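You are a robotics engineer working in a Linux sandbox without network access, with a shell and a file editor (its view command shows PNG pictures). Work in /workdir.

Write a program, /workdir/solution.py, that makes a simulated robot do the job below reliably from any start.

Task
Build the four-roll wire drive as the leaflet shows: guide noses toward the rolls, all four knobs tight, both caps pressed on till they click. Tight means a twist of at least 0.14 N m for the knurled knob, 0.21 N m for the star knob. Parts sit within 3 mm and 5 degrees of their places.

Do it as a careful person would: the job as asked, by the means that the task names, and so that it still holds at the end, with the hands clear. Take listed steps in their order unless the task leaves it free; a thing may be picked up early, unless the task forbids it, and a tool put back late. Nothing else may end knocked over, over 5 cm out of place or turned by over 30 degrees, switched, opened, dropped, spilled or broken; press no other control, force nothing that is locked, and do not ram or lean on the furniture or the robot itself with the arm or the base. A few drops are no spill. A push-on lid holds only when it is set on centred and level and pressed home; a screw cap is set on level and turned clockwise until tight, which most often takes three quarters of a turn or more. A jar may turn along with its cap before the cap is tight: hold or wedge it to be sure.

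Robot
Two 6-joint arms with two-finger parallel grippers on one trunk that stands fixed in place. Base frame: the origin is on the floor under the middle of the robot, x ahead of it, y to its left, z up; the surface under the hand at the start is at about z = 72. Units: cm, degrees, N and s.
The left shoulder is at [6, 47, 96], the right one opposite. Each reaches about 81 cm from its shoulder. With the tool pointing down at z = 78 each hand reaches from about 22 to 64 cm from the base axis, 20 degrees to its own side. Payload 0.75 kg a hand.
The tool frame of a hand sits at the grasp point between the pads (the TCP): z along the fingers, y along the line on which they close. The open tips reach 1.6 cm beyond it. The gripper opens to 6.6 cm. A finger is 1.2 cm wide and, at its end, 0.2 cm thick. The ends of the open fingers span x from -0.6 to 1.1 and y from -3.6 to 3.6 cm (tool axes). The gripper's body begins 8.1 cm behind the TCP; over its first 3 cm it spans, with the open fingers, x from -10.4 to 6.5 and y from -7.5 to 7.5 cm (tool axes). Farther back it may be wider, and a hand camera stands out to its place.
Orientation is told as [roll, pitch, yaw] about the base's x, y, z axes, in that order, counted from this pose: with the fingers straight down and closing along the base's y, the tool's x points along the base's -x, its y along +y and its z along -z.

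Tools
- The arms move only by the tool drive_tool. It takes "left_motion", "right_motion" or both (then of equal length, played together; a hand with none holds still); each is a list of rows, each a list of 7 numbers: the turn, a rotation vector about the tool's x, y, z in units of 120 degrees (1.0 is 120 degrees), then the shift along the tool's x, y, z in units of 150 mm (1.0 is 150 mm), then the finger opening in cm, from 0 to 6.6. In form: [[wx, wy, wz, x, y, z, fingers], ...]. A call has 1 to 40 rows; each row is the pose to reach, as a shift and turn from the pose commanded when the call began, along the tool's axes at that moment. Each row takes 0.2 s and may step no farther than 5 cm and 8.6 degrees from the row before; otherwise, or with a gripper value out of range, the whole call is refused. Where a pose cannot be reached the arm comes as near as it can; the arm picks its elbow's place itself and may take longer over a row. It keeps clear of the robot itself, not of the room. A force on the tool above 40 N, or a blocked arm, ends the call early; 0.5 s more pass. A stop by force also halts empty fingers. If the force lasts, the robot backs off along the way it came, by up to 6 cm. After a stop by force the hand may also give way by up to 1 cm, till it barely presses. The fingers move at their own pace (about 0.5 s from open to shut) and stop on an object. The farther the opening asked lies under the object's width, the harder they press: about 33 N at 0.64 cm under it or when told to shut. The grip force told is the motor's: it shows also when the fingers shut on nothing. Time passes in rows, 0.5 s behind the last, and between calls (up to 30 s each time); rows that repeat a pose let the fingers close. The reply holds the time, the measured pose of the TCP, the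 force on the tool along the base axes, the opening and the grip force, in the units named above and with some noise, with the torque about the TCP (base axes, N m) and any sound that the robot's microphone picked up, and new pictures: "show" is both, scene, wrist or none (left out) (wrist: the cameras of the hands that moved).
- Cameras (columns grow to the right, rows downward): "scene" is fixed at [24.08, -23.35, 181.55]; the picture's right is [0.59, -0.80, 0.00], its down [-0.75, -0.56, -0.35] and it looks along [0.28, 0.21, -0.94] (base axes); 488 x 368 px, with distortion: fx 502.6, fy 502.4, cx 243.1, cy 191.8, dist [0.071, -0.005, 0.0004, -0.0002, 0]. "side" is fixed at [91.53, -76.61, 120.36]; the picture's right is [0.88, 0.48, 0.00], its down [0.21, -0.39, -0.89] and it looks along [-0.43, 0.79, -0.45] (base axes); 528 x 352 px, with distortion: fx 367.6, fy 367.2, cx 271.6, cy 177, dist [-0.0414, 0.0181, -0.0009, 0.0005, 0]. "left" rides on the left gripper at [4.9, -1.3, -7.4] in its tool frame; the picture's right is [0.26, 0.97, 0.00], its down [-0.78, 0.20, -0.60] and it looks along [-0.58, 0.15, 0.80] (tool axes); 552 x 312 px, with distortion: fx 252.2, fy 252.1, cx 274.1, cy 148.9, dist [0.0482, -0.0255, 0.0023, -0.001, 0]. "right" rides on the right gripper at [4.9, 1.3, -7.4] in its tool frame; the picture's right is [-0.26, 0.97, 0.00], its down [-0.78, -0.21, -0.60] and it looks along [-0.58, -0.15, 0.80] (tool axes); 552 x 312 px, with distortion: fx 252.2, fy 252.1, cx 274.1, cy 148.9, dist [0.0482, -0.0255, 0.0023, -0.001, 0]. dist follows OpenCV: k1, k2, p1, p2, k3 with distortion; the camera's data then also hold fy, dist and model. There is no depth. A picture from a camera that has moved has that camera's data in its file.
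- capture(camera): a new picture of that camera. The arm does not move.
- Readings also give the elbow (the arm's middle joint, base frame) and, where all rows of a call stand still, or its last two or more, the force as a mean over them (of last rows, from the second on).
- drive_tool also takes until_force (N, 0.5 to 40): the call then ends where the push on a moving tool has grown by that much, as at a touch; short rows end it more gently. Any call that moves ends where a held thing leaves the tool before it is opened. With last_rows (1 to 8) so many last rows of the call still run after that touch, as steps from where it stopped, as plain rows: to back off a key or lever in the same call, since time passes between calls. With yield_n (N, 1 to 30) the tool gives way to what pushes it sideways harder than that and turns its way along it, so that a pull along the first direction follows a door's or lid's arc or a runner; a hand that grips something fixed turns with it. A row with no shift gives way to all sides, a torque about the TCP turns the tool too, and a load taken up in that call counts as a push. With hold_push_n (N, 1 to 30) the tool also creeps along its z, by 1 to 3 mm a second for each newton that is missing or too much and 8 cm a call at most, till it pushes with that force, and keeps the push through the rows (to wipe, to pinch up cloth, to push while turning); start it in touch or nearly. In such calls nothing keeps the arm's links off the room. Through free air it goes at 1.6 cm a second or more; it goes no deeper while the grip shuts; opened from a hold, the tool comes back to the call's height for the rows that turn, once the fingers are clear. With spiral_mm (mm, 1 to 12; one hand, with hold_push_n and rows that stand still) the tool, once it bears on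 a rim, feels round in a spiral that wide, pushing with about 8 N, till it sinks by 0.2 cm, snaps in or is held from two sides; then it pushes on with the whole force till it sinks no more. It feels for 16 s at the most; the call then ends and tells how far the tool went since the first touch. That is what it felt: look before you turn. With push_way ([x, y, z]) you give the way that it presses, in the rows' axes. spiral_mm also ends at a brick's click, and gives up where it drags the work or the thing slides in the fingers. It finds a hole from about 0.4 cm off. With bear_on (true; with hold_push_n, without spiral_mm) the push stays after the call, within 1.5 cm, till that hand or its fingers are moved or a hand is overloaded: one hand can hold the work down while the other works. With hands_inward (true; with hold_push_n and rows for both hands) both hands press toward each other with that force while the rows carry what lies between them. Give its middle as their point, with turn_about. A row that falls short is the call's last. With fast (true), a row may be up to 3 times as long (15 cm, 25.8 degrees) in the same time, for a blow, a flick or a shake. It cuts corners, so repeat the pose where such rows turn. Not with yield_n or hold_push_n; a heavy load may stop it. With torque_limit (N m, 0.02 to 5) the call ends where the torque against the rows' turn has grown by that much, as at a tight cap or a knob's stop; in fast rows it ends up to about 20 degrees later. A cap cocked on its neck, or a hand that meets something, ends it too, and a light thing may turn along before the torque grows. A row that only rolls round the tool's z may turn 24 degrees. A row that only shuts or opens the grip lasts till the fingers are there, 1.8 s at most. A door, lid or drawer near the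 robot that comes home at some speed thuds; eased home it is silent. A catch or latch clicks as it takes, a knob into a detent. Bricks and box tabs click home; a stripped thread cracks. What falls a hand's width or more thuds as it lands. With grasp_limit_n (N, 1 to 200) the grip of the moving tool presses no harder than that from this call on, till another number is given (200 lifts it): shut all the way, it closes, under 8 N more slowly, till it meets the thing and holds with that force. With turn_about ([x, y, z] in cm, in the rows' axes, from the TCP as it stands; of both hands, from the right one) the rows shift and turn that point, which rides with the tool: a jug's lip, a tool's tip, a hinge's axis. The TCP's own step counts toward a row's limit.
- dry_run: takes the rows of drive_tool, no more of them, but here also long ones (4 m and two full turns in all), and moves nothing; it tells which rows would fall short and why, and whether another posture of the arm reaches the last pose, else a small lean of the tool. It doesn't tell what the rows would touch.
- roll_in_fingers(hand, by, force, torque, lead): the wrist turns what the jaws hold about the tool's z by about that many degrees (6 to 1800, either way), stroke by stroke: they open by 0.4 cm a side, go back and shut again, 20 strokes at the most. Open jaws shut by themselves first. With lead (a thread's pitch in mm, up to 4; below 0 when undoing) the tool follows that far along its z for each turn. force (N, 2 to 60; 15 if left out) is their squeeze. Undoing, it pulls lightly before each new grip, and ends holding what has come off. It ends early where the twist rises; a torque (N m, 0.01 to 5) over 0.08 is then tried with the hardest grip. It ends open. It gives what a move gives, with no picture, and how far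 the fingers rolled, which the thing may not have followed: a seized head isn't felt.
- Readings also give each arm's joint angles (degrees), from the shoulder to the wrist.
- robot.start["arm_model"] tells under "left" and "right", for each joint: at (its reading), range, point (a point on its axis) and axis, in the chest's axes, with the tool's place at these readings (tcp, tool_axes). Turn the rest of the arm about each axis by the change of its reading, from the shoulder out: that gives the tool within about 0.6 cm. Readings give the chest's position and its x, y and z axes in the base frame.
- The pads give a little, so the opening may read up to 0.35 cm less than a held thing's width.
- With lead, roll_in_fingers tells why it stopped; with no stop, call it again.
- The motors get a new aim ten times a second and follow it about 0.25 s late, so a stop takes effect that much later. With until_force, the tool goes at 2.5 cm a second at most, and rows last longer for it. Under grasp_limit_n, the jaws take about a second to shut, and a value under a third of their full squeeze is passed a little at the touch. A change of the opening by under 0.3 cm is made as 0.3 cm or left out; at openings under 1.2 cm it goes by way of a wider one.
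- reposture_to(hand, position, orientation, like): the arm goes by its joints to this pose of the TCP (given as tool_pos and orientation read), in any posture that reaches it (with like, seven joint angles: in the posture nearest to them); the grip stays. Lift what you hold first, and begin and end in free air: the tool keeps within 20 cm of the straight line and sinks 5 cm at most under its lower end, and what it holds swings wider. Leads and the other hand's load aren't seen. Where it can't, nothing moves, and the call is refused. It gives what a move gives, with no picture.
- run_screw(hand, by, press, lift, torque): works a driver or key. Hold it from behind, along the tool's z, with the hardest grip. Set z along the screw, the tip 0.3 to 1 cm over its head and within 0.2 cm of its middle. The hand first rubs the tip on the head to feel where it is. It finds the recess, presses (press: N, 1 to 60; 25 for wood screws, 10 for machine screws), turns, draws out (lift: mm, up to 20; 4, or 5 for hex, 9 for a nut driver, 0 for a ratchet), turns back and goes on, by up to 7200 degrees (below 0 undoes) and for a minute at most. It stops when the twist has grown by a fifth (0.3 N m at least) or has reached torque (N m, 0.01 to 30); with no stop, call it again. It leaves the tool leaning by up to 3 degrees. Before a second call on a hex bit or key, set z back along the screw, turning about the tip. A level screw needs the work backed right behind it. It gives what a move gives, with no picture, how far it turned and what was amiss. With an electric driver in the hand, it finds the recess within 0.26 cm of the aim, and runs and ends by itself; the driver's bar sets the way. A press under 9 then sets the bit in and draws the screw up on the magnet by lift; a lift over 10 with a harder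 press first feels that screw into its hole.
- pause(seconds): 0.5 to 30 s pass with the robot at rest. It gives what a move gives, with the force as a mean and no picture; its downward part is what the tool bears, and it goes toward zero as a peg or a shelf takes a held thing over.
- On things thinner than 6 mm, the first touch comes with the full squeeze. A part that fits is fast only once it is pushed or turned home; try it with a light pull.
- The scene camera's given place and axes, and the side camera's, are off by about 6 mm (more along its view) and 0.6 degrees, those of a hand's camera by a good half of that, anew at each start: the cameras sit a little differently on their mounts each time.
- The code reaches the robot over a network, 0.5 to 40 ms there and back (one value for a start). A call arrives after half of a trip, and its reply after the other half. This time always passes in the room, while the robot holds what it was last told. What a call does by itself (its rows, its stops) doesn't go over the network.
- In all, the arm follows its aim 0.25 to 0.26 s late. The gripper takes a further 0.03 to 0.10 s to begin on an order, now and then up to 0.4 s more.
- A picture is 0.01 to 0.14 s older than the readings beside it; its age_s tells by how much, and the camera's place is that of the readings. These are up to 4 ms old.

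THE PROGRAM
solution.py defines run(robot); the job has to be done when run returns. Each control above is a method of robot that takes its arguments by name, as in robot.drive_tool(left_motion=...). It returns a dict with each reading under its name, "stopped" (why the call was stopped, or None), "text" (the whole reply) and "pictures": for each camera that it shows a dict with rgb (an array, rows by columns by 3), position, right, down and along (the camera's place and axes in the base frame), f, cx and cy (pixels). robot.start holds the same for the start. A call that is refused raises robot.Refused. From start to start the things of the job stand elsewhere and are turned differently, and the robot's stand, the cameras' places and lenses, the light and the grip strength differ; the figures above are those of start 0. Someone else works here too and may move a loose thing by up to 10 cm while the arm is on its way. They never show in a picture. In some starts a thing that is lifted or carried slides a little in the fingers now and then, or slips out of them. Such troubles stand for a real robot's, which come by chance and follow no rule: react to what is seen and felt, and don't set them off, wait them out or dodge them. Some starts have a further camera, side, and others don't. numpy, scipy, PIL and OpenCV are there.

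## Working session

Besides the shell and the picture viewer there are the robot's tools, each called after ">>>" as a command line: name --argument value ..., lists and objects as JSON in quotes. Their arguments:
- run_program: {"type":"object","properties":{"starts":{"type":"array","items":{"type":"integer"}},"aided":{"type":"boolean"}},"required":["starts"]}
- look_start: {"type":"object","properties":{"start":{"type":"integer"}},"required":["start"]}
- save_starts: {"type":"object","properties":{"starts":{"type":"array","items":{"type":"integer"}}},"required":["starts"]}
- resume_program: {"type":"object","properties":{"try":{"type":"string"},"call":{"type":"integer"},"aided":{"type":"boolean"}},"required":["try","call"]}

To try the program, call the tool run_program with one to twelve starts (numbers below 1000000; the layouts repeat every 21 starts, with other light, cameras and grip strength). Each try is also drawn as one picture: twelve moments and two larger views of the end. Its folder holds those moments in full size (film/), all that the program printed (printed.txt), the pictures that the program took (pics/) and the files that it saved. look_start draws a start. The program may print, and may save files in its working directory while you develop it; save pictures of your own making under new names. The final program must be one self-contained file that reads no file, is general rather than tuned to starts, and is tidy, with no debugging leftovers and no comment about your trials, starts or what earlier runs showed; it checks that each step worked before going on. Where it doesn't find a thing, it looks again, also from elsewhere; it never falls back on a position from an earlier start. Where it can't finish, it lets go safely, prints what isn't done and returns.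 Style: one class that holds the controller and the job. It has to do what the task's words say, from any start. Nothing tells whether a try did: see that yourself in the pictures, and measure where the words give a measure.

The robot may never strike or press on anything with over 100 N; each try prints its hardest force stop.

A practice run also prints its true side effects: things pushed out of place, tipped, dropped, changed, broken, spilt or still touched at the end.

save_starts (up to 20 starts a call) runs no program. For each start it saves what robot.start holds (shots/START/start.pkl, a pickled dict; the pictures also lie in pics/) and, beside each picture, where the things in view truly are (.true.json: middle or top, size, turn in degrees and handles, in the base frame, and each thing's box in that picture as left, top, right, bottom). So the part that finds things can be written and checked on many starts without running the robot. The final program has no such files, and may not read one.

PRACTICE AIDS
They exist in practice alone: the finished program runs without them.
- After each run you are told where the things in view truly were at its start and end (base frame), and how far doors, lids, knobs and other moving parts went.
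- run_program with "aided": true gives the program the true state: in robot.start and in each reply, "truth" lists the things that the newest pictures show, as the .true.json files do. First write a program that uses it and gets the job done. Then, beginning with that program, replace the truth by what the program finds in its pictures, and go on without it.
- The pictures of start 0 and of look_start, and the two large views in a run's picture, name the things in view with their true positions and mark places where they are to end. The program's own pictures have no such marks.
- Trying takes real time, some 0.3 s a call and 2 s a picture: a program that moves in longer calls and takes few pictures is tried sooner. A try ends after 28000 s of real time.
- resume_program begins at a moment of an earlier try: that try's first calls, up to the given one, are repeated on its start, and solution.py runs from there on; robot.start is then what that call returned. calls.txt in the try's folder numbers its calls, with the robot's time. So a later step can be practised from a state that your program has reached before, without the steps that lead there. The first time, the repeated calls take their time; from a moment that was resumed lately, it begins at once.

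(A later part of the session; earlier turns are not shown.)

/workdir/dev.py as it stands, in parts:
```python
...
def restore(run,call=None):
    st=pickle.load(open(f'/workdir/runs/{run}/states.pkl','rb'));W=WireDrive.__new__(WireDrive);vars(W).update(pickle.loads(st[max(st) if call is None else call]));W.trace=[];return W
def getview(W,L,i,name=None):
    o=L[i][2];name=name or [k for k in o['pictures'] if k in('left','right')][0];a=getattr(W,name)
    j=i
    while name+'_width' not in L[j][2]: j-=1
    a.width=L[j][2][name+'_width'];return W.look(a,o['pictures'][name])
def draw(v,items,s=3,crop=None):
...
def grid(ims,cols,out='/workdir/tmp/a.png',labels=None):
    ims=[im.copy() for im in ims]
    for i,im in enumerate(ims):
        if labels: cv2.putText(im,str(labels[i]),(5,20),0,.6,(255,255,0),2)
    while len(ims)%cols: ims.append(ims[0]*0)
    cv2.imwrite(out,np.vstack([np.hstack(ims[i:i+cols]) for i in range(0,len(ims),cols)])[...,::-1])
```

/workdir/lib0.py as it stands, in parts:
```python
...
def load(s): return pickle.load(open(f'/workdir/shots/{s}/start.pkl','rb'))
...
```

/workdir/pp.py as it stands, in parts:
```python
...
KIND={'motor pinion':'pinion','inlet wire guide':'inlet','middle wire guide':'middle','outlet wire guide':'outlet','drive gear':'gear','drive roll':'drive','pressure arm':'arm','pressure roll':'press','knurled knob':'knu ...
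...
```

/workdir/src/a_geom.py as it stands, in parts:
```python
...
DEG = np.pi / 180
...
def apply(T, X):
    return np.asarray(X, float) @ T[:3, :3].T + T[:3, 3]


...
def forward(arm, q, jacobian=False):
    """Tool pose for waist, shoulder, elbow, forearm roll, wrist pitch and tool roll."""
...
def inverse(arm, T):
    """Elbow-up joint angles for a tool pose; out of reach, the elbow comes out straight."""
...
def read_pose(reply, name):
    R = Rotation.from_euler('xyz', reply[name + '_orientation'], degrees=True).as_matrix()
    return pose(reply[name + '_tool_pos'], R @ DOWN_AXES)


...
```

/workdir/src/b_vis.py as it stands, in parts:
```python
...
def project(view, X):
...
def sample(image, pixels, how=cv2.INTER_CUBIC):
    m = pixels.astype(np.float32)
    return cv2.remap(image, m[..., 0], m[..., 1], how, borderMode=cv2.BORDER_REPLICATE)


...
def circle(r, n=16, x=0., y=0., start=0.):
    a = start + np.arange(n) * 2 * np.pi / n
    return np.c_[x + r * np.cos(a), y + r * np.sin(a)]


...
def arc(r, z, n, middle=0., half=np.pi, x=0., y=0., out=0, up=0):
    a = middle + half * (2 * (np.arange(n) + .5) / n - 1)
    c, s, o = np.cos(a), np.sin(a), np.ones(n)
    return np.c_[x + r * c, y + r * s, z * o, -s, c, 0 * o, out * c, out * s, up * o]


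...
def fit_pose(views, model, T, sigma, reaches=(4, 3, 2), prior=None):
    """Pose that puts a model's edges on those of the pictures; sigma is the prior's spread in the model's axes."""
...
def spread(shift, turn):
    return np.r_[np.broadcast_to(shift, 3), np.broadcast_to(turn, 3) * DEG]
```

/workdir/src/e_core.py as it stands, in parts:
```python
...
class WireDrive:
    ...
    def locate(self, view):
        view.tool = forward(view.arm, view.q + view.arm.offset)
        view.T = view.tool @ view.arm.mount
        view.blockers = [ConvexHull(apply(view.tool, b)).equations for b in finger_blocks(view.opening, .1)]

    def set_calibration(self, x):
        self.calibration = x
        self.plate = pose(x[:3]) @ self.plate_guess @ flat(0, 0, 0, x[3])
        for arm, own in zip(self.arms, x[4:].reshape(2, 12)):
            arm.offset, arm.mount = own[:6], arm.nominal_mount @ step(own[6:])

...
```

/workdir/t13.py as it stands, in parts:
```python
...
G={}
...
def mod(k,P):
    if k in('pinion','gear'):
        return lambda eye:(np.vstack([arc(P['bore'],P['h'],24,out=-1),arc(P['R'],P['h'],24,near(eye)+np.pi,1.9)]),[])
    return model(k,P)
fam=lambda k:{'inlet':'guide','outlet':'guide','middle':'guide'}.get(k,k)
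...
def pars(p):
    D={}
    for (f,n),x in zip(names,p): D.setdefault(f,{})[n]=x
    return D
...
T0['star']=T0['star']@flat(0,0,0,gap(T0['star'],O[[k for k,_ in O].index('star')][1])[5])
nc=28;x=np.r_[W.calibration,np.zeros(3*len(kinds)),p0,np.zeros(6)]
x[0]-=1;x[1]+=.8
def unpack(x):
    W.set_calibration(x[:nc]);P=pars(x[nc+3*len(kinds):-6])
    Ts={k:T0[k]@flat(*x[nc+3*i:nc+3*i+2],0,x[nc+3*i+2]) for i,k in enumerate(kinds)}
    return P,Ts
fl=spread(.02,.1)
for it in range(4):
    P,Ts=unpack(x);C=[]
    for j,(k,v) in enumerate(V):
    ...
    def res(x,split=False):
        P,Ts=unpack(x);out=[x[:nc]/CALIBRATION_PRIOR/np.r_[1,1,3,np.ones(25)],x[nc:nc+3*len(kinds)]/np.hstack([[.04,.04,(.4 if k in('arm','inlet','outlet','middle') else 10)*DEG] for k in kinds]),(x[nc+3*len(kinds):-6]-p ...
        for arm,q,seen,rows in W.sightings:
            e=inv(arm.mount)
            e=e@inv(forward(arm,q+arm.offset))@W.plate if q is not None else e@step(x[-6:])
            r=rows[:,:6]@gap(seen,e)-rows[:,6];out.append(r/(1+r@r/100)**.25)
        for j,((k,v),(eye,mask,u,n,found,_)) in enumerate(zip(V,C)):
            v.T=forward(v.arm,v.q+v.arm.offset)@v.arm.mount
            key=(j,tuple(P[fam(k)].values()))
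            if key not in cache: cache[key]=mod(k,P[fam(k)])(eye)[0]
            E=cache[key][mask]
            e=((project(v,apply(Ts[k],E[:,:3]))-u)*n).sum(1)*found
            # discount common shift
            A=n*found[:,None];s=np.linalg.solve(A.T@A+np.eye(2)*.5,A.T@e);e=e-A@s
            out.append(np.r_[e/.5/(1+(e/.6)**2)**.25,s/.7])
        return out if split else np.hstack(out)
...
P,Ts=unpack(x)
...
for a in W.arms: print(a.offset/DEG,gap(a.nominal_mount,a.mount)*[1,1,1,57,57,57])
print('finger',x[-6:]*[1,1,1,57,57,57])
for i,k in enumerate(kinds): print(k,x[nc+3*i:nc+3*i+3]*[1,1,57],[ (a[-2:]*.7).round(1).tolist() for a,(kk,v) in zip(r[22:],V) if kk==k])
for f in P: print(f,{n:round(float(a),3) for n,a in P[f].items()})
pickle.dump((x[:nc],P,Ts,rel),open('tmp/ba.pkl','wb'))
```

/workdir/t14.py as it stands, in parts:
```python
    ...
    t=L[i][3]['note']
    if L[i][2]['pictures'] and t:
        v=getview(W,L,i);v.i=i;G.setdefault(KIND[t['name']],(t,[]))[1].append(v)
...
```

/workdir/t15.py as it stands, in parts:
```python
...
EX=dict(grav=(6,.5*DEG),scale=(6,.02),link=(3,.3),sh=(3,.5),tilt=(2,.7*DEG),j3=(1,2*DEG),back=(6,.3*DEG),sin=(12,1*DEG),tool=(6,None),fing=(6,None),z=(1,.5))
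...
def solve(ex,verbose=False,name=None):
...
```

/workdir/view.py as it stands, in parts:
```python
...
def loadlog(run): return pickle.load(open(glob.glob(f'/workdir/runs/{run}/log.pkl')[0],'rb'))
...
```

```bash
cd /workdir; cat > t16.py <<'E'
from t15 import *
L=loadlog('007_start1');st=L[0][2]
for n in('left','right'):
    m=st['arm_model'][n];print(np.array(m['point']),m['tcp'],getattr(W,n).links,getattr(W,n).shoulder)
    d=np.array([inverse(getattr(W,n),read_pose(o,n))/DEG-np.array(o[n+'_joint angles'])[[0,1,3,4,5,6]]*np.array([-1 if n=='left' else 1,1,1,1,1,1]) for _,_,o,_ in L[1:] if n+'_joint angles' in o]);print(d[[0,30,60,100,150]])
print(st['chest position'],L[100][2].get('chest position'),L[150][2].get('chest position'))
for ex in (['sh','fing'],['sh','link'],['sh','grav'],['sh','scale'],['sh','tilt'],['sh','j3'],['sh','back'],['link','fing']): r=solve(ex,True)
r=solve(['sh','fing']);print([(s[0],round(a@a)) for a,s in zip(r[1:],S)])
E
time python t16.py
```

```text
[[ 6.00 47.00 -4.81]
 [ 6.00 47.00  0.00]
 [ 6.00 47.00  0.00]
 [12.17 39.62 29.03]
 [25.00 24.28 29.18]
 [31.41 16.60 29.25]
 [31.26 16.78 18.78]] [31.13, 16.93, 9.28] (0, np.float64(30.582253023608317), np.float64(30.002439900781404), 0, 0, np.float64(19.974688983811486)) [ 6.00 47.01 95.98]
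[[ -0.01 -78.87 -11.29  -0.44   0.10 -26.64]
 [  0.00 -78.85 -11.28   5.13  -0.05 -19.04]
 [ -0.01 -78.75 -11.30   5.03   0.07 -18.85]
 [ -0.06 -78.82 -11.21   4.79   0.02 -18.74]
 [ -0.03 -78.72 -11.29  12.70   0.03 -44.01]]
[[  6.00 -47.00  -4.80]
 [  6.00 -47.00   0.00]
 [  6.00 -47.00   0.00]
 [ 13.78 -37.38  27.97]
 [ 26.26 -21.93  25.68]
 [ 32.51 -14.20  24.54]
 [ 32.35 -14.37  14.07]] [32.22, -14.53, 4.57] (0, np.float64(30.584206708691987), np.float64(29.998169944181594), 0, 0, np.float64(19.974831663871413)) [  6.00 -46.99  95.98]
[[ -0.05 -78.78 -11.26  -0.11   0.02   0.06]
 [ -0.01 -78.79 -11.35  -0.07   0.03  -0.01]
 [ -0.04 -78.81 -11.18   0.23  -0.06  -0.21]
 [ -0.03 -78.88 -11.17  -0.03  -0.03   0.15]
 [  0.05 -78.82 -11.25  -0.03   0.09   0.09]]
[-0.0, 0.01, 95.98] [-0.0, 0.01, 95.98] [-0.0, 0.01, 95.98]
['sh', 'fing'] prior 44 left 302 right 67 [53.97 -4.56 77.40] -0.06
    [ 0.58  0.02 -0.55 -2.61 -2.64 -4.03] [ 0.32  0.38 -0.06 -0.08  0.27  0.07] {'sh': array([-1.16,  0.41, -0.42]), 'fing': array([-0.03,  0.09, -0.21,  0.15, -0.06,  0.31])}
    [-0.99 -0.09 -0.35  2.76  0.78  0.04] [ 0.02  0.20  0.29 -0.29  0.13  0.11] {'sh': array([-0.08, -0.17, -0.29]), 'fing': array([ 0.07,  0.06, -0.26, -0.12,  0.03, -0.43])}
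['sh', 'link'] prior 36 left 315 right 78 [53.98 -4.49 77.38] 0.17
    [ 0.63 -0.04 -0.52 -2.70 -2.68 -3.90] [ 0.20  0.20  0.07 -0.12  0.53 -0.08] {'sh': array([-0.97,  0.31, -0.51]), 'link': array([-0.12, -0.13, -0.27])}
    [-0.91 -0.03 -0.30  2.69  0.58 -0.44] [ 0.01  0.13  0.54 -0.18 -0.07  0.41] {'sh': array([-0.11, -0.17, -0.20]), 'link': array([-0.02, -0.01, -0.22])}
['sh', 'grav'] prior 47 left 328 right 82 [54.02 -4.55 77.35] 0.14
    [ 0.64 -0.25 -0.48 -2.68 -2.72 -3.88] [ 0.21  0.19  0.07 -0.22  0.50 -0.09] {'sh': array([-1.08,  0.39, -0.26]), 'grav': array([-0.00, -0.03, -0.16, -0.12,  0.06,  0.08])}
    [-1.02 -0.72  0.10  2.71  0.37 -0.54] [ 0.01  0.12  0.54 -0.22 -0.09  0.40] {'sh': array([-0.09, -0.11, -0.13]), 'grav': array([-0.00, -0.12, -0.02, -0.13, -0.23, -0.02])}
['sh', 'scale'] prior 36 left 306 right 88 [54.04 -4.49 77.36] 0.21
    [ 0.51 -0.30 -0.29 -2.65 -2.68 -3.90] [ 0.20  0.20  0.07 -0.15  0.52 -0.08] {'sh': array([-1.16,  0.42, -0.38]), 'scale': array([-0.41, -0.54, -0.63, -1.05, -0.64, -0.29])}
    [-0.83  0.03 -0.26  2.69  0.35 -0.50] [ 0.01  0.15  0.54 -0.05 -0.11  0.37] {'sh': array([-0.18, -0.22,  0.05]), 'scale': array([-0.27, -0.01, -0.01,  0.08, -0.15, -0.03])}
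['sh', 'tilt'] prior 42 left 328 right 78 [54.07 -4.54 77.42] 0.33
    [ 0.72  0.54 -0.43 -2.71 -2.90 -4.02] [ 0.21  0.22  0.07 -0.02  0.51 -0.07] {'sh': array([-1.21,  0.40, -0.21]), 'tilt': array([-0.32, -0.47])}
    [-0.96 -0.28 -0.02  2.64  0.37 -0.74] [ 0.03  0.13  0.54 -0.20 -0.23  0.35] {'sh': array([-0.04, -0.24,  0.04]), 'tilt': array([0.19, 0.28])}
['sh', 'j3'] prior 47 left 327 right 96 [54.07 -4.55 77.39] 0.16
    [ 0.72 -0.00 -0.34 -2.66 -2.84 -3.85] [ 0.20  0.20  0.07 -0.14  0.57 -0.06] {'sh': array([-1.10,  0.41, -0.14]), 'j3': array([-0.10])}
    [-1.14 -0.18 -0.03  2.63  0.36 -0.55] [ 0.01  0.13  0.54 -0.14 -0.12  0.38] {'sh': array([-0.13, -0.15,  0.00]), 'j3': array([0.17])}
['sh', 'back'] prior 51 left 309 right 88 [54.04 -4.55 77.40] 0.11
    [ 0.66 -0.13 -0.26 -2.69 -2.80 -3.83] [ 0.20  0.20  0.07 -0.15  0.54 -0.08] {'sh': array([-1.10,  0.39, -0.22]), 'back': array([ 0.01,  0.01, -0.03,  0.00, -0.01,  0.01])}
    [-0.99 -0.29 -0.01  2.66  0.39 -0.44] [ 0.01  0.15  0.54 -0.04 -0.11  0.37] {'sh': array([-0.13, -0.14, -0.07]), 'back': array([ 0.00,  0.03,  0.00,  0.02, -0.00,  0.05])}
['link', 'fing'] prior 187 left 394 right 71 [54.13 -4.43 77.31] -0.15
    [ 0.35 -0.23  0.38 -2.70 -3.16 -4.16] [ 0.33  0.10 -0.05 -0.31  0.25  0.05] {'link': array([-0.53, -0.34, -0.14]), 'fing': array([ 0.15,  0.06, -0.06,  0.11, -0.29,  0.31])}
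    [-1.07 -0.07  0.05  2.77  0.38  0.05] [ 0.02  0.10  0.44 -0.27  0.13  0.11] {'link': array([ 0.06, -0.02,  0.01]), 'fing': array([ 0.06,  0.06, -0.08, -0.13,  0.05, -0.43])}
['sh', 'fing'] prior 44 left 302 right 67 [53.97 -4.56 77.40] -0.06
[('pinion', 11), ('pinion', 21), ('pinion', 7), ('pinion', 9), ('pinion', 1), ('inlet', 21), ('inlet', 2), ('inlet', 8), ('inlet', 4), ('middle', 2), ('middle', 5), ('middle', 4), ('middle', 3), ('middle', 8), ('outlet', 1), ('outlet', 53), ('outlet', 20), ('outlet', 39), ('outlet', 2), ('gear', 4), ('gear', 5), ('gear', 5), ('gear', 7), ('gear', 3), ('drive', 1), ('drive', 1), ('drive', 1), ('drive', 2), ('arm', 3), ('arm', 1), ('arm', 1), ('arm', 0), ('press', 6), ('press', 3), ('press', 5), ('press', 3), ('knurl', 3), ('knurl', 1), ('knurl', 1), ('knurl', 2), ('knurl', 2), ('star', 1), ('star', 2), ('star', 2), ('star', 1), ('star', 0), ('cap', 2), ('cap', 1), ('cap', 1), ('cap', 1), ('finger', 0), ('plate', 5), ('finger', 0), ('plate', 2), ('finger', 0), ('plate', 9), ('plate', 8), ('plate', 3), ('plate', 5), ('finger', 1), ('plate', 3), ('finger', 1), ('plate', 10), ('finger', 0), ('plate', 9), ('plate', 4), ('plate', 6), ('plate', 9)]
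real	1m7.704s
user	1m12.520s
sys	0m0.052s
```

```bash
cd /workdir; cat > t17.py <<'E'
import t15
from t15 import *
EX['posoff']=(6,3*DEG);EX['world']=(6,None)
f0=t15.fwd
def fwd2(a,q,off,e,w):
    T=f0(a,q,off,e,w)
    if 'posoff' in e: T[:3,3]=f0(a,q,e['posoff'],e,w)[:3,3]
    return T
t15.fwd=fwd2
import t15
for ex in (['posoff'],['posoff','fing'],['posoff','sh']): r=solve(ex,True)
# TCP error under the 'sh' model
for nm,off,sh in (('left',[ 0.65,0.02,-0.40,-2.69,-2.80,-3.88],[-1.12,0.42,-0.16]),('right',[-0.99,-0.15,-0.08,2.68,0.39,-0.48],[-0.15,-0.17,-0.01])):
    a=getattr(W,nm)
    for s in [s for s in S if s[1]==nm and s[2] is not None][::4]:
        print(nm,s[2]/DEG,f0(a,s[2],np.array(off)*DEG,{'sh':np.array(sh)},np.zeros(6))[:3,3]-forward(a,s[2])[:3,3])
    q=inverse(a,read_pose(loadlog('007_start1')[0][2],nm));print('start',q/DEG,f0(a,q,np.array(off)*DEG,{'sh':np.array(sh)},np.zeros(6))[:3,3]-forward(a,q)[:3,3])
E
time python t17.py
```

```text
['posoff'] prior 266 left 663 right 110 [54.31 -4.57 77.31] -0.31
    [ 0.53  1.43  1.43 -2.67 -6.31 -3.64] [ 0.22  0.25  0.05  0.22  0.50 -0.03] {'posoff': array([ 0.01, -0.01,  0.01, -0.05, -0.02,  0.00])}
    [-1.64 -0.18 -0.18  2.71  0.46 -0.69] [ 0.01  0.14  0.54 -0.08 -0.06  0.40] {'posoff': array([-0.02, -0.00,  0.00,  0.04,  0.00,  0.00])}
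['posoff', 'fing'] prior 233 left 564 right 67 [54.22 -4.55 77.32] -0.51
    [ 0.69  0.62  0.62 -2.57 -4.30 -3.53] [ 0.47  0.11 -0.10 -0.10  0.10 -0.07] {'posoff': array([ 0.00, -0.01,  0.01, -0.04, -0.03, -0.00]), 'fing': array([ 0.22,  0.15, -0.08,  0.36, -0.13,  0.30])}
    [-1.74 -0.28 -0.28  2.79  0.76 -0.26] [ 0.07  0.14  0.42 -0.13  0.11  0.09] {'posoff': array([-0.02, -0.00,  0.00,  0.05,  0.01,  0.00]), 'fing': array([ 0.05,  0.10, -0.11, -0.15,  0.19, -0.44])}
['posoff', 'sh'] prior 50 left 330 right 92 [54.06 -4.54 77.38] 0.17
    [ 1.03 -0.05 -0.05 -2.69 -3.20 -3.56] [ 0.21  0.22  0.07 -0.02  0.51 -0.07] {'posoff': array([ 0.01,  0.00, -0.01, -0.05, -0.04, -0.00]), 'sh': array([-1.06,  0.38, -0.15])}
    [-0.98 -0.08 -0.08  2.76  0.27 -0.54] [ 0.02  0.14  0.54 -0.11 -0.16  0.36] {'posoff': array([-0.02, -0.00, -0.00,  0.04,  0.01, -0.00]), 'sh': array([-0.12, -0.13,  0.02])}
left [-59.77 -47.97  91.30  36.13  38.88 -73.42] [-1.02 -0.49 -0.17]
left [-52.63 -52.41  89.86   6.91  48.94 -23.94] [-0.60 -0.66  0.04]
left [-33.27 -62.12 104.65   7.65  44.03 -25.38] [-0.28 -0.45  0.02]
left [-17.74 -41.96  87.01   1.52  23.68   3.85] [0.06 0.29 0.40]
left [-17.70 -15.91  29.92  -6.84  71.43  45.15] [-0.01 -0.07  0.26]
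left [-40.83 -28.87  50.44   2.10  71.89   3.28] [-0.40 -0.55 -0.03]
left [-51.80 -51.19 104.87  46.33  31.35 -86.77] [-1.03 -0.42 -0.25]
left [-34.53 -29.57  61.28  29.82  47.94 -62.77] [-0.53 -0.30 -0.11]
left [-28.66 -35.50  59.28   5.98  62.90 -21.83] [-0.23 -0.34  0.05]
left [-50.84 -30.21  24.76   5.20  91.03 -15.96] [-0.65 -0.59  0.08]
start [-50.10 -71.68  71.22  -0.04  91.66 -50.10] [-0.77 -0.75  0.07]
right [ 49.00 -51.27  98.60 -39.95  33.04  82.99] [-0.07 -0.74 -0.08]
right [ 62.39 -56.94 117.88 -57.02  25.04 106.56] [ 0.11 -0.75 -0.03]
right [ 39.05 -44.12  85.49 -35.06  37.21  75.77] [-0.14 -0.74 -0.09]
right [ 31.92 -49.68  83.62  -6.64  49.06  27.42] [-0.18 -0.33  0.08]
right [ 15.86 -51.84  87.77  -7.46  46.74  28.62] [-0.23 -0.32  0.07]
right [ 45.95 -47.19  54.94  -5.32  74.74  20.59] [-0.23 -0.28  0.09]
start [ 51.05 -66.20  72.75   0.05  84.65  50.73] [-0.38 -0.12  0.17]
real	0m40.369s
user	0m41.830s
sys	0m0.101s
```

```bash
cd /workdir; python - <<'E'
s=open('t13.py').read()
s=s.replace("x=np.r_[W.calibration,np.zeros(3*len(kinds)),p0,np.zeros(6)]\nx[0]-=1;x[1]+=.8",
"x=np.r_[pickle.load(open('tmp/ba.pkl','rb'))[0],np.zeros(3*len(kinds)),p0,np.zeros(12)];rel=pickle.load(open('tmp/ba.pkl','rb'))[3]\nSH=[a.shoulder.copy() for a in W.arms]")
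s=s.replace("W.set_calibration(x[:nc]);P=pars(x[nc+3*len(kinds):-6])","W.set_calibration(x[:nc]);P=pars(x[nc+3*len(kinds):-12])\n    for a,s0,d in zip(W.arms,SH,x[-12:-6].reshape(2,3)): a.shoulder=s0+d")
s=s.replace("(x[nc+3*len(kinds):-6]-p0)/.1,x[-6:]/spread(.1,1)]","(x[nc+3*len(kinds):-12]-p0)/.1,np.r_[x[-6:]/spread(.1,1),x[-12:-6]/.7]]")
s=s.replace("print('finger',","print(x[-12:-6]);print('finger',").replace("open('tmp/ba.pkl','wb')","open('tmp/ba2.pkl','wb')").replace("pickle.dump((x[:nc],P,Ts,rel)","pickle.dump((x,P,Ts,rel)").replace("range(4):\n    P,Ts","range(5):\n    P,Ts")
s+='''
ims=[]
for k,v in V:
    W.locate(v);ims.append(draw(v,[(mod(k,P[fam(k)]),Ts[k],(0,255,255))],3,(apply(Ts[k],(3 if k=='arm' else 0,0,.6)),120)))
grid(ims,8)
for k,r,h in (('pinion',1.72,1.),('gear',2.12,1.)):
  for v in G[k][1]:
    T=fit_pose([v],mod(k,P[k]),Ts[k],spread((.2,.2,.02),.1)).T;o=[]
    for rr in (r-.15,r-.08,r,r+.08,r+.15):
        s=sample(v.smooth,project(v,apply(T,np.c_[circle(rr,720),np.full(720,h)]))[None])[0].sum(1);F=abs(np.fft.rfft(s));o.append((int(F[20:60].argmax()+20),int(F[20:60].max())))
    print(k,o)
'''
open('t18.py','w').write(s)
E
rm -f tmp/a.png; time python t18.py
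```

```text
0 [11, 31, 18, 8, 0, 4, 1, 3, 1, 8, 7, 4, 4, 2, 3, 0, 11, 1, 9, 5, 4, 7] 0.8503046615156735
1 [11, 34, 22, 8, 0, 4, 1, 3, 1, 8, 8, 5, 3, 2, 3, 0, 10, 1, 8, 5, 4, 8] 0.9425499815229288
2 [11, 28, 22, 7, 0, 4, 1, 3, 1, 9, 7, 5, 3, 2, 2, 0, 9, 1, 7, 5, 5, 8] 0.9313010769632151
3 [11, 27, 23, 7, 0, 4, 1, 3, 1, 9, 8, 5, 3, 2, 2, 0, 9, 1, 7, 5, 5, 8] 0.9318811443130193
4 [11, 26, 23, 7, 0, 4, 1, 3, 1, 9, 8, 5, 3, 2, 2, 0, 9, 1, 7, 5, 5, 8] 0.9309068177136927
plate [53.96 -4.53 77.45] 0.03273739611134472
[ 0.70  0.21 -0.72 -2.62 -2.67 -3.67] [ 0.27  0.30 -0.05 -0.08  0.49 -0.15]
[-0.91 -0.06 -0.29  2.75  0.62 -0.30] [ 0.06  0.20  0.40 -0.18 -0.10  0.33]
[-1.28  0.38 -0.21 -0.10 -0.25 -0.10]
finger [ 0.02  0.06 -0.16 -0.00  0.06 -0.06]
pinion [-0.01 -0.06  1.27] [[0.3, 0.4], [0.7, -0.2], [0.4, -0.0], [-0.7, 0.2], [0.4, 0.2]]
inlet [0.00 0.04 0.43] [[0.6, -0.8], [-0.5, 0.0], [-1.0, -0.3], [-0.0, -0.1]]
middle [ 0.01  0.09 -0.05] [[-0.1, 0.2], [-0.3, 0.2], [-0.2, -0.4], [-0.5, 0.3], [-0.4, 0.3]]
outlet [-0.02  0.02  0.56] [[-0.4, 0.2], [0.5, -0.6], [0.0, -0.9], [-0.4, 0.4], [-0.5, -0.0]]
gear [-0.01  0.01  0.80] [[-0.0, 0.5], [0.0, 0.7], [-0.1, 0.1], [-0.2, 0.4], [0.2, 0.2]]
drive [-0.01  0.01  0.40] [[0.2, -0.5], [-0.3, 0.3], [-0.1, 0.0], [-0.0, 0.2]]
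arm [-0.03  0.05 -0.63] [[0.1, -0.0], [0.4, 0.3], [-0.6, -0.3], [0.2, 0.0]]
press [-0.03 -0.05 -1.02] [[0.3, 0.2], [-0.1, -0.0], [-0.2, -0.5], [0.0, -0.1]]
knurl [ 0.01  0.05 -0.43] [[-0.1, -0.3], [-0.5, 0.0], [-0.4, -0.3], [-0.5, 0.2], [-0.2, -0.3]]
star [ 0.03 -0.07  2.13] [[0.0, -0.7], [0.9, -0.1], [-0.1, -0.5], [0.1, -0.5], [0.4, -0.3]]
cap [ 0.01 -0.05  0.15] [[-0.1, -0.3], [0.2, -0.1], [0.3, 0.0], [0.4, -0.1]]
pinion {'bore': 0.337, 'R': 1.805, 'h': 0.973}
gear {'bore': 0.428, 'R': 2.23, 'h': 0.994}
drive {'r': 1.962, 'red': 1.641, 'h': 1.168, 'bore': 0.436, 'rb': 2.006, 'zb': 0.046}
press {'r': 1.98, 'h': 1.046, 'bore': 0.462, 'rb': 1.986, 'zb': -0.118, 'rf': 1.942}
knurl {'r': 1.232, 'h': 1.345, 'bore': 0.241, 'rb': 1.206, 'zb': -0.018, 'rf': 1.277}
star {'h': 1.996, 'bore': 0.321, 'ring': 0.59, 'r': 1.567, 'amp': 0.11, 'z1': 1.854, 'z0': 0.894, 'hub': 0.932}
cap {'r': 0.9, 'z1': 1.269, 'rb': 0.877, 'zb': 0.097, 'rf': 0.879}
guide {'a': 0.589, 'b': 1.082, 'h': 2.505, 'zb': 0.066, 'nz': 1.63, 'r0': 0.487, 'r1': 0.135, 'ny': 2.398}
arm {'x0': -1.095, 'x1': 7.994, 'b': 1.083, 'h': 0.9, 'zb': -0.004, 'px': 3.581, 'pr': 0.274, 'sx': 6.798, 'sr': 0.372, 'ar': 0.484, 'ah': 2.05, 'tr': 0.341, 'th': 2.941}
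pinion [(34, 562), (36, 1982), (36, 7415), (36, 12882), (36, 12397)]
pinion [(35, 1085), (36, 4104), (36, 14625), (36, 24740), (36, 22245)]
pinion [(25, 476), (36, 1680), (36, 6624), (36, 11999), (36, 11715)]
pinion [(34, 990), (36, 2984), (36, 9297), (36, 15452), (36, 14812)]
pinion [(27, 500), (36, 1645), (36, 4696), (36, 7783), (36, 8047)]
gear [(41, 842), (41, 1816), (43, 4782), (43, 6261), (45, 4934)]
gear [(20, 659), (43, 2259), (43, 6841), (43, 8959), (43, 5238)]
gear [(21, 706), (44, 1311), (44, 4358), (44, 6296), (44, 4784)]
gear [(45, 580), (43, 1597), (43, 4896), (43, 7105), (45, 5610)]
gear [(22, 642), (43, 1334), (43, 3066), (43, 3860), (43, 3246)]
real	0m54.593s
user	1m1.472s
sys	0m0.296s
```

View /workdir/tmp/a.png

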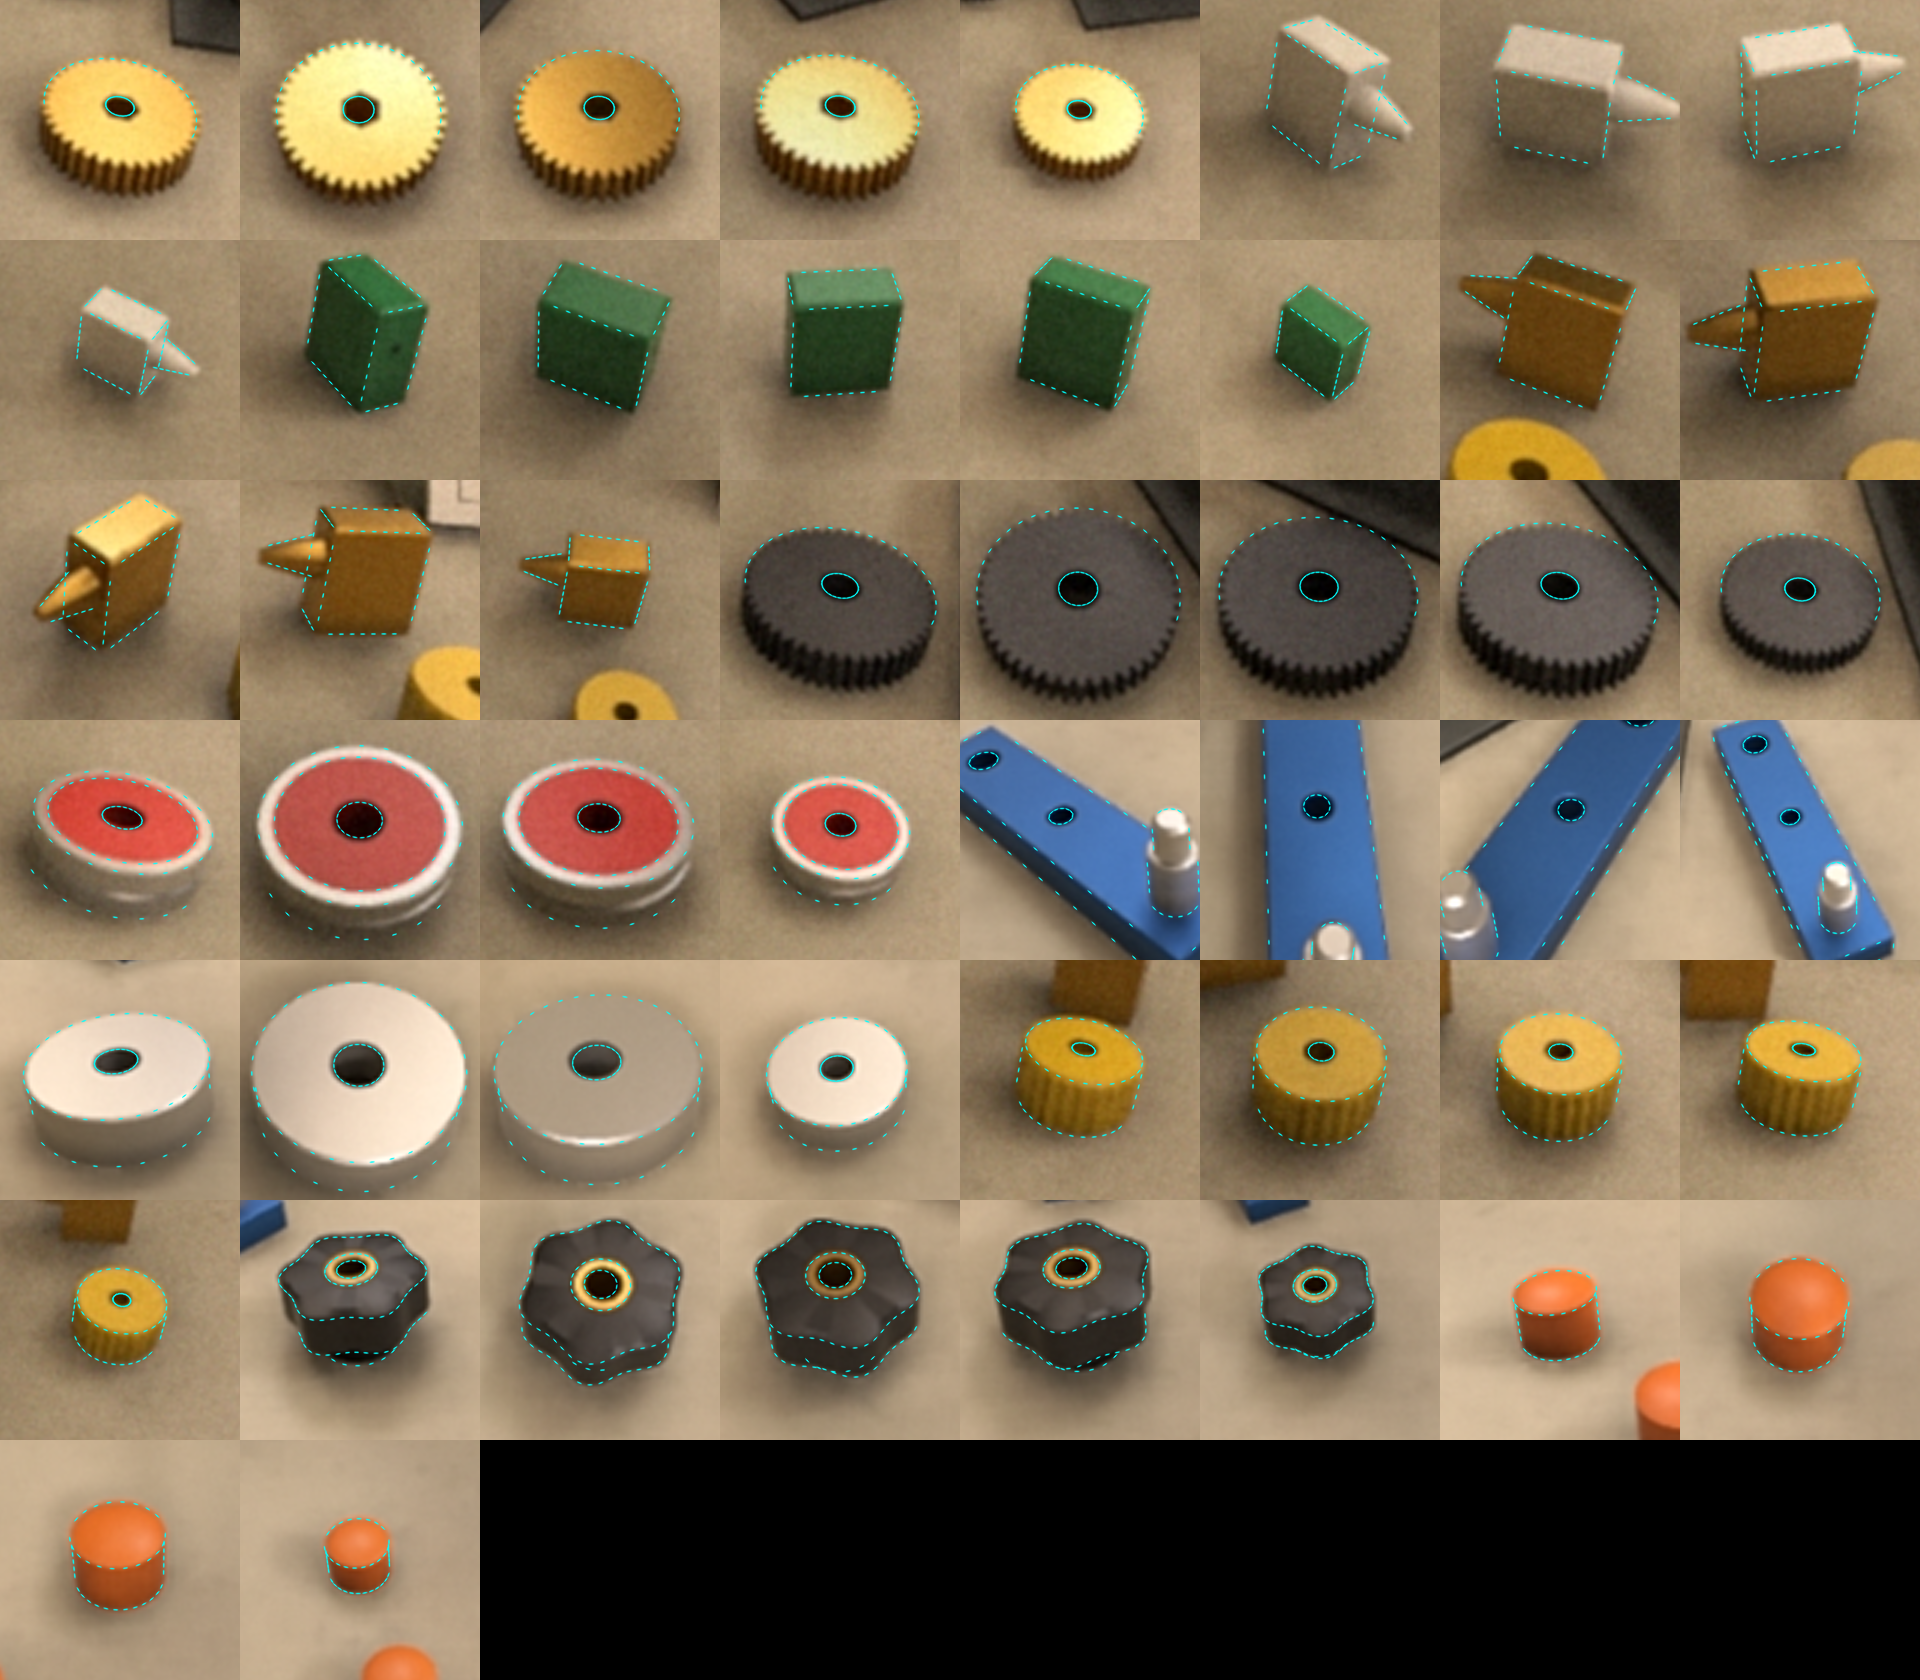

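```bash
cd /workdir; cat > t19.py <<'E'
from pp import *
L=loadlog('007_start1');W=restore('007_start1')
G={}
for i in range(100,len(L)):
    t=L[i][3]['note']
    if L[i][2]['pictures'] and t: G.setdefault(KIND[t['name']],(t,[]))[1].append(getview(W,L,i))
x,P,Ts,rel=pickle.load(open('tmp/ba2.pkl','rb'));W.set_calibration(x[:28])
for a,d in zip(W.arms,x[-12:-6].reshape(2,3)): a.shoulder=a.shoulder+d
import matplotlib;matplotlib.use('Agg');import matplotlib.pyplot as plt
f,ax=plt.subplots(2,4,figsize=(18,9))
for j,(k,h) in enumerate((('drive',1.2),('press',1.2),('gear',1.),('knurl',1.4))):
    for v in (G[k][1][1],G[k][1][-1]):
        W.locate(v);m=lambda eye:(arc(.45 if k!='knurl' else .25,h,32,out=-1),[])
        T=fit_pose([v],m,Ts[k],spread((.3,.3,.001),.001)).T
        rs=np.arange(0,1.,.01)
        prof=np.array([sample(v.rgb,project(v,apply(T,np.c_[circle(r,60),np.full(60,h)]))[None])[0][:,0] for r in rs]).clip(0)
        ax[0,j].plot(rs,prof.mean(1));ax[1,j].plot(rs,((prof/255)**2.2).mean(1));ax[0,j].set_title(k)
for a in ax.flat: a.grid()
plt.savefig('tmp/a.png',dpi=70)
E
rm -f tmp/a.png; python t19.py; python -c "import matplotlib; print(matplotlib.__version__)"
```

```text
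Traceback (most recent call last):
  File "/workdir/t19.py", line 9, in <module>
    import matplotlib;matplotlib.use('Agg');import matplotlib.pyplot as plt
    ^^^^^^^^^^^^^^^^^
ModuleNotFoundError: No module named 'matplotlib'
Traceback (most recent call last):
  File "<string>", line 1, in <module>
    import matplotlib; print(matplotlib.__version__)
    ^^^^^^^^^^^^^^^^^
ModuleNotFoundError: No module named 'matplotlib'
```

```bash
cd /workdir; python - <<'E'
s=open('t19.py').read()
s=s[:s.index('import matplotlib')]+'''
for j,(k,h) in enumerate((('drive',1.2),('press',1.2),('gear',1.),('knurl',1.4),('pinion',1.))):
    for v in (G[k][1][1],G[k][1][-1]):
        W.locate(v);m=lambda eye:(arc(.45 if k not in('knurl','pinion') else .3,h,32,out=-1),[])
        T=fit_pose([v],m,Ts[k],spread((.3,.3,.001),.001)).T
        rs=np.arange(0,1.,.01)
        prof=np.array([sample(v.rgb,project(v,apply(T,np.c_[circle(r,60),np.full(60,h)]))[None])[0][:,0] for r in rs]).clip(0)
        o=[]
        for g in (1,1.5,2.2):
            p=((prof/255)**g).mean(1);d=np.gradient(p);o+=[rs[d.argmax()],np.interp((p[10]+p[85])/2,np.maximum.accumulate(p),rs)]
        print(k,'px',round(np.linalg.norm(v.T[:3,3]-T[:3,3])/252,3),np.array(o),prof.mean(1)[10:90:4].round())
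'''
open('t19.py','w').write(s)
E
python t19.py
```

```text
drive px 0.062 [0.49 0.49 0.52 0.50 0.52 0.52] [ 28.00  30.00  32.00  33.00  35.00  36.00  37.00  41.00  55.00  83.00 120.00 154.00 176.00 185.00 188.00 188.00 188.00 189.00 189.00 189.00]
drive px 0.09 [0.47 0.47 0.50 0.49 0.50 0.52] [ 50.00  50.00  51.00  52.00  54.00  58.00  65.00  79.00 100.00 125.00 152.00 176.00 195.00 208.00 214.00 217.00 219.00 219.00 220.00 220.00]
press px 0.059 [0.50 0.50 0.52 0.51 0.53 0.52] [ 41.00  44.00  47.00  48.00  50.00  50.00  50.00  48.00  52.00  81.00 137.00 196.00 229.00 235.00 233.00 232.00 232.00 232.00 232.00 231.00]
press px 0.088 [0.48 0.49 0.51 0.50 0.52 0.52] [ 50.00  52.00  53.00  54.00  53.00  51.00  51.00  59.00  81.00 117.00 162.00 203.00 232.00 244.00 246.00 246.00 245.00 244.00 243.00 243.00]
gear px 0.07 [0.48 0.49 0.50 0.50 0.53 0.52] [ 8.00 11.00 11.00 11.00 11.00 11.00 11.00 11.00 18.00 34.00 55.00 72.00 83.00 87.00 87.00 87.00 87.00 87.00 87.00 87.00]
gear px 0.089 [0.49 0.47 0.52 0.50 0.52 0.52] [10.00 11.00 11.00 12.00 12.00 13.00 17.00 23.00 34.00 49.00 64.00 78.00 88.00 94.00 96.00 97.00 97.00 97.00 97.00 97.00]
knurl px 0.062 [0.29 0.29 0.30 0.31 0.33 0.32] [ 40.00  39.00  42.00  56.00  84.00 124.00 160.00 184.00 192.00 195.00 196.00 197.00 197.00 197.00 197.00 196.00 196.00 197.00 197.00 197.00]
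knurl px 0.088 [0.29 0.28 0.29 0.29 0.30 0.31] [ 55.00  62.00  75.00  97.00 123.00 152.00 177.00 195.00 208.00 215.00 217.00 219.00 219.00 220.00 219.00 219.00 219.00 219.00 218.00 218.00]
pinion px 0.07 [0.40 0.40 0.43 0.42 0.44 0.43] [ 54.00  55.00  55.00  54.00  54.00  61.00  86.00 125.00 171.00 213.00 240.00 253.00 255.00 255.00 254.00 254.00 254.00 254.00 254.00 254.00]
pinion px 0.089 [0.36 0.38 0.42 0.40 0.43 0.42] [ 57.00  55.00  56.00  59.00  70.00  90.00 118.00 152.00 185.00 215.00 236.00 250.00 255.00 256.00 255.00 254.00 254.00 254.00 254.00 254.00]
```

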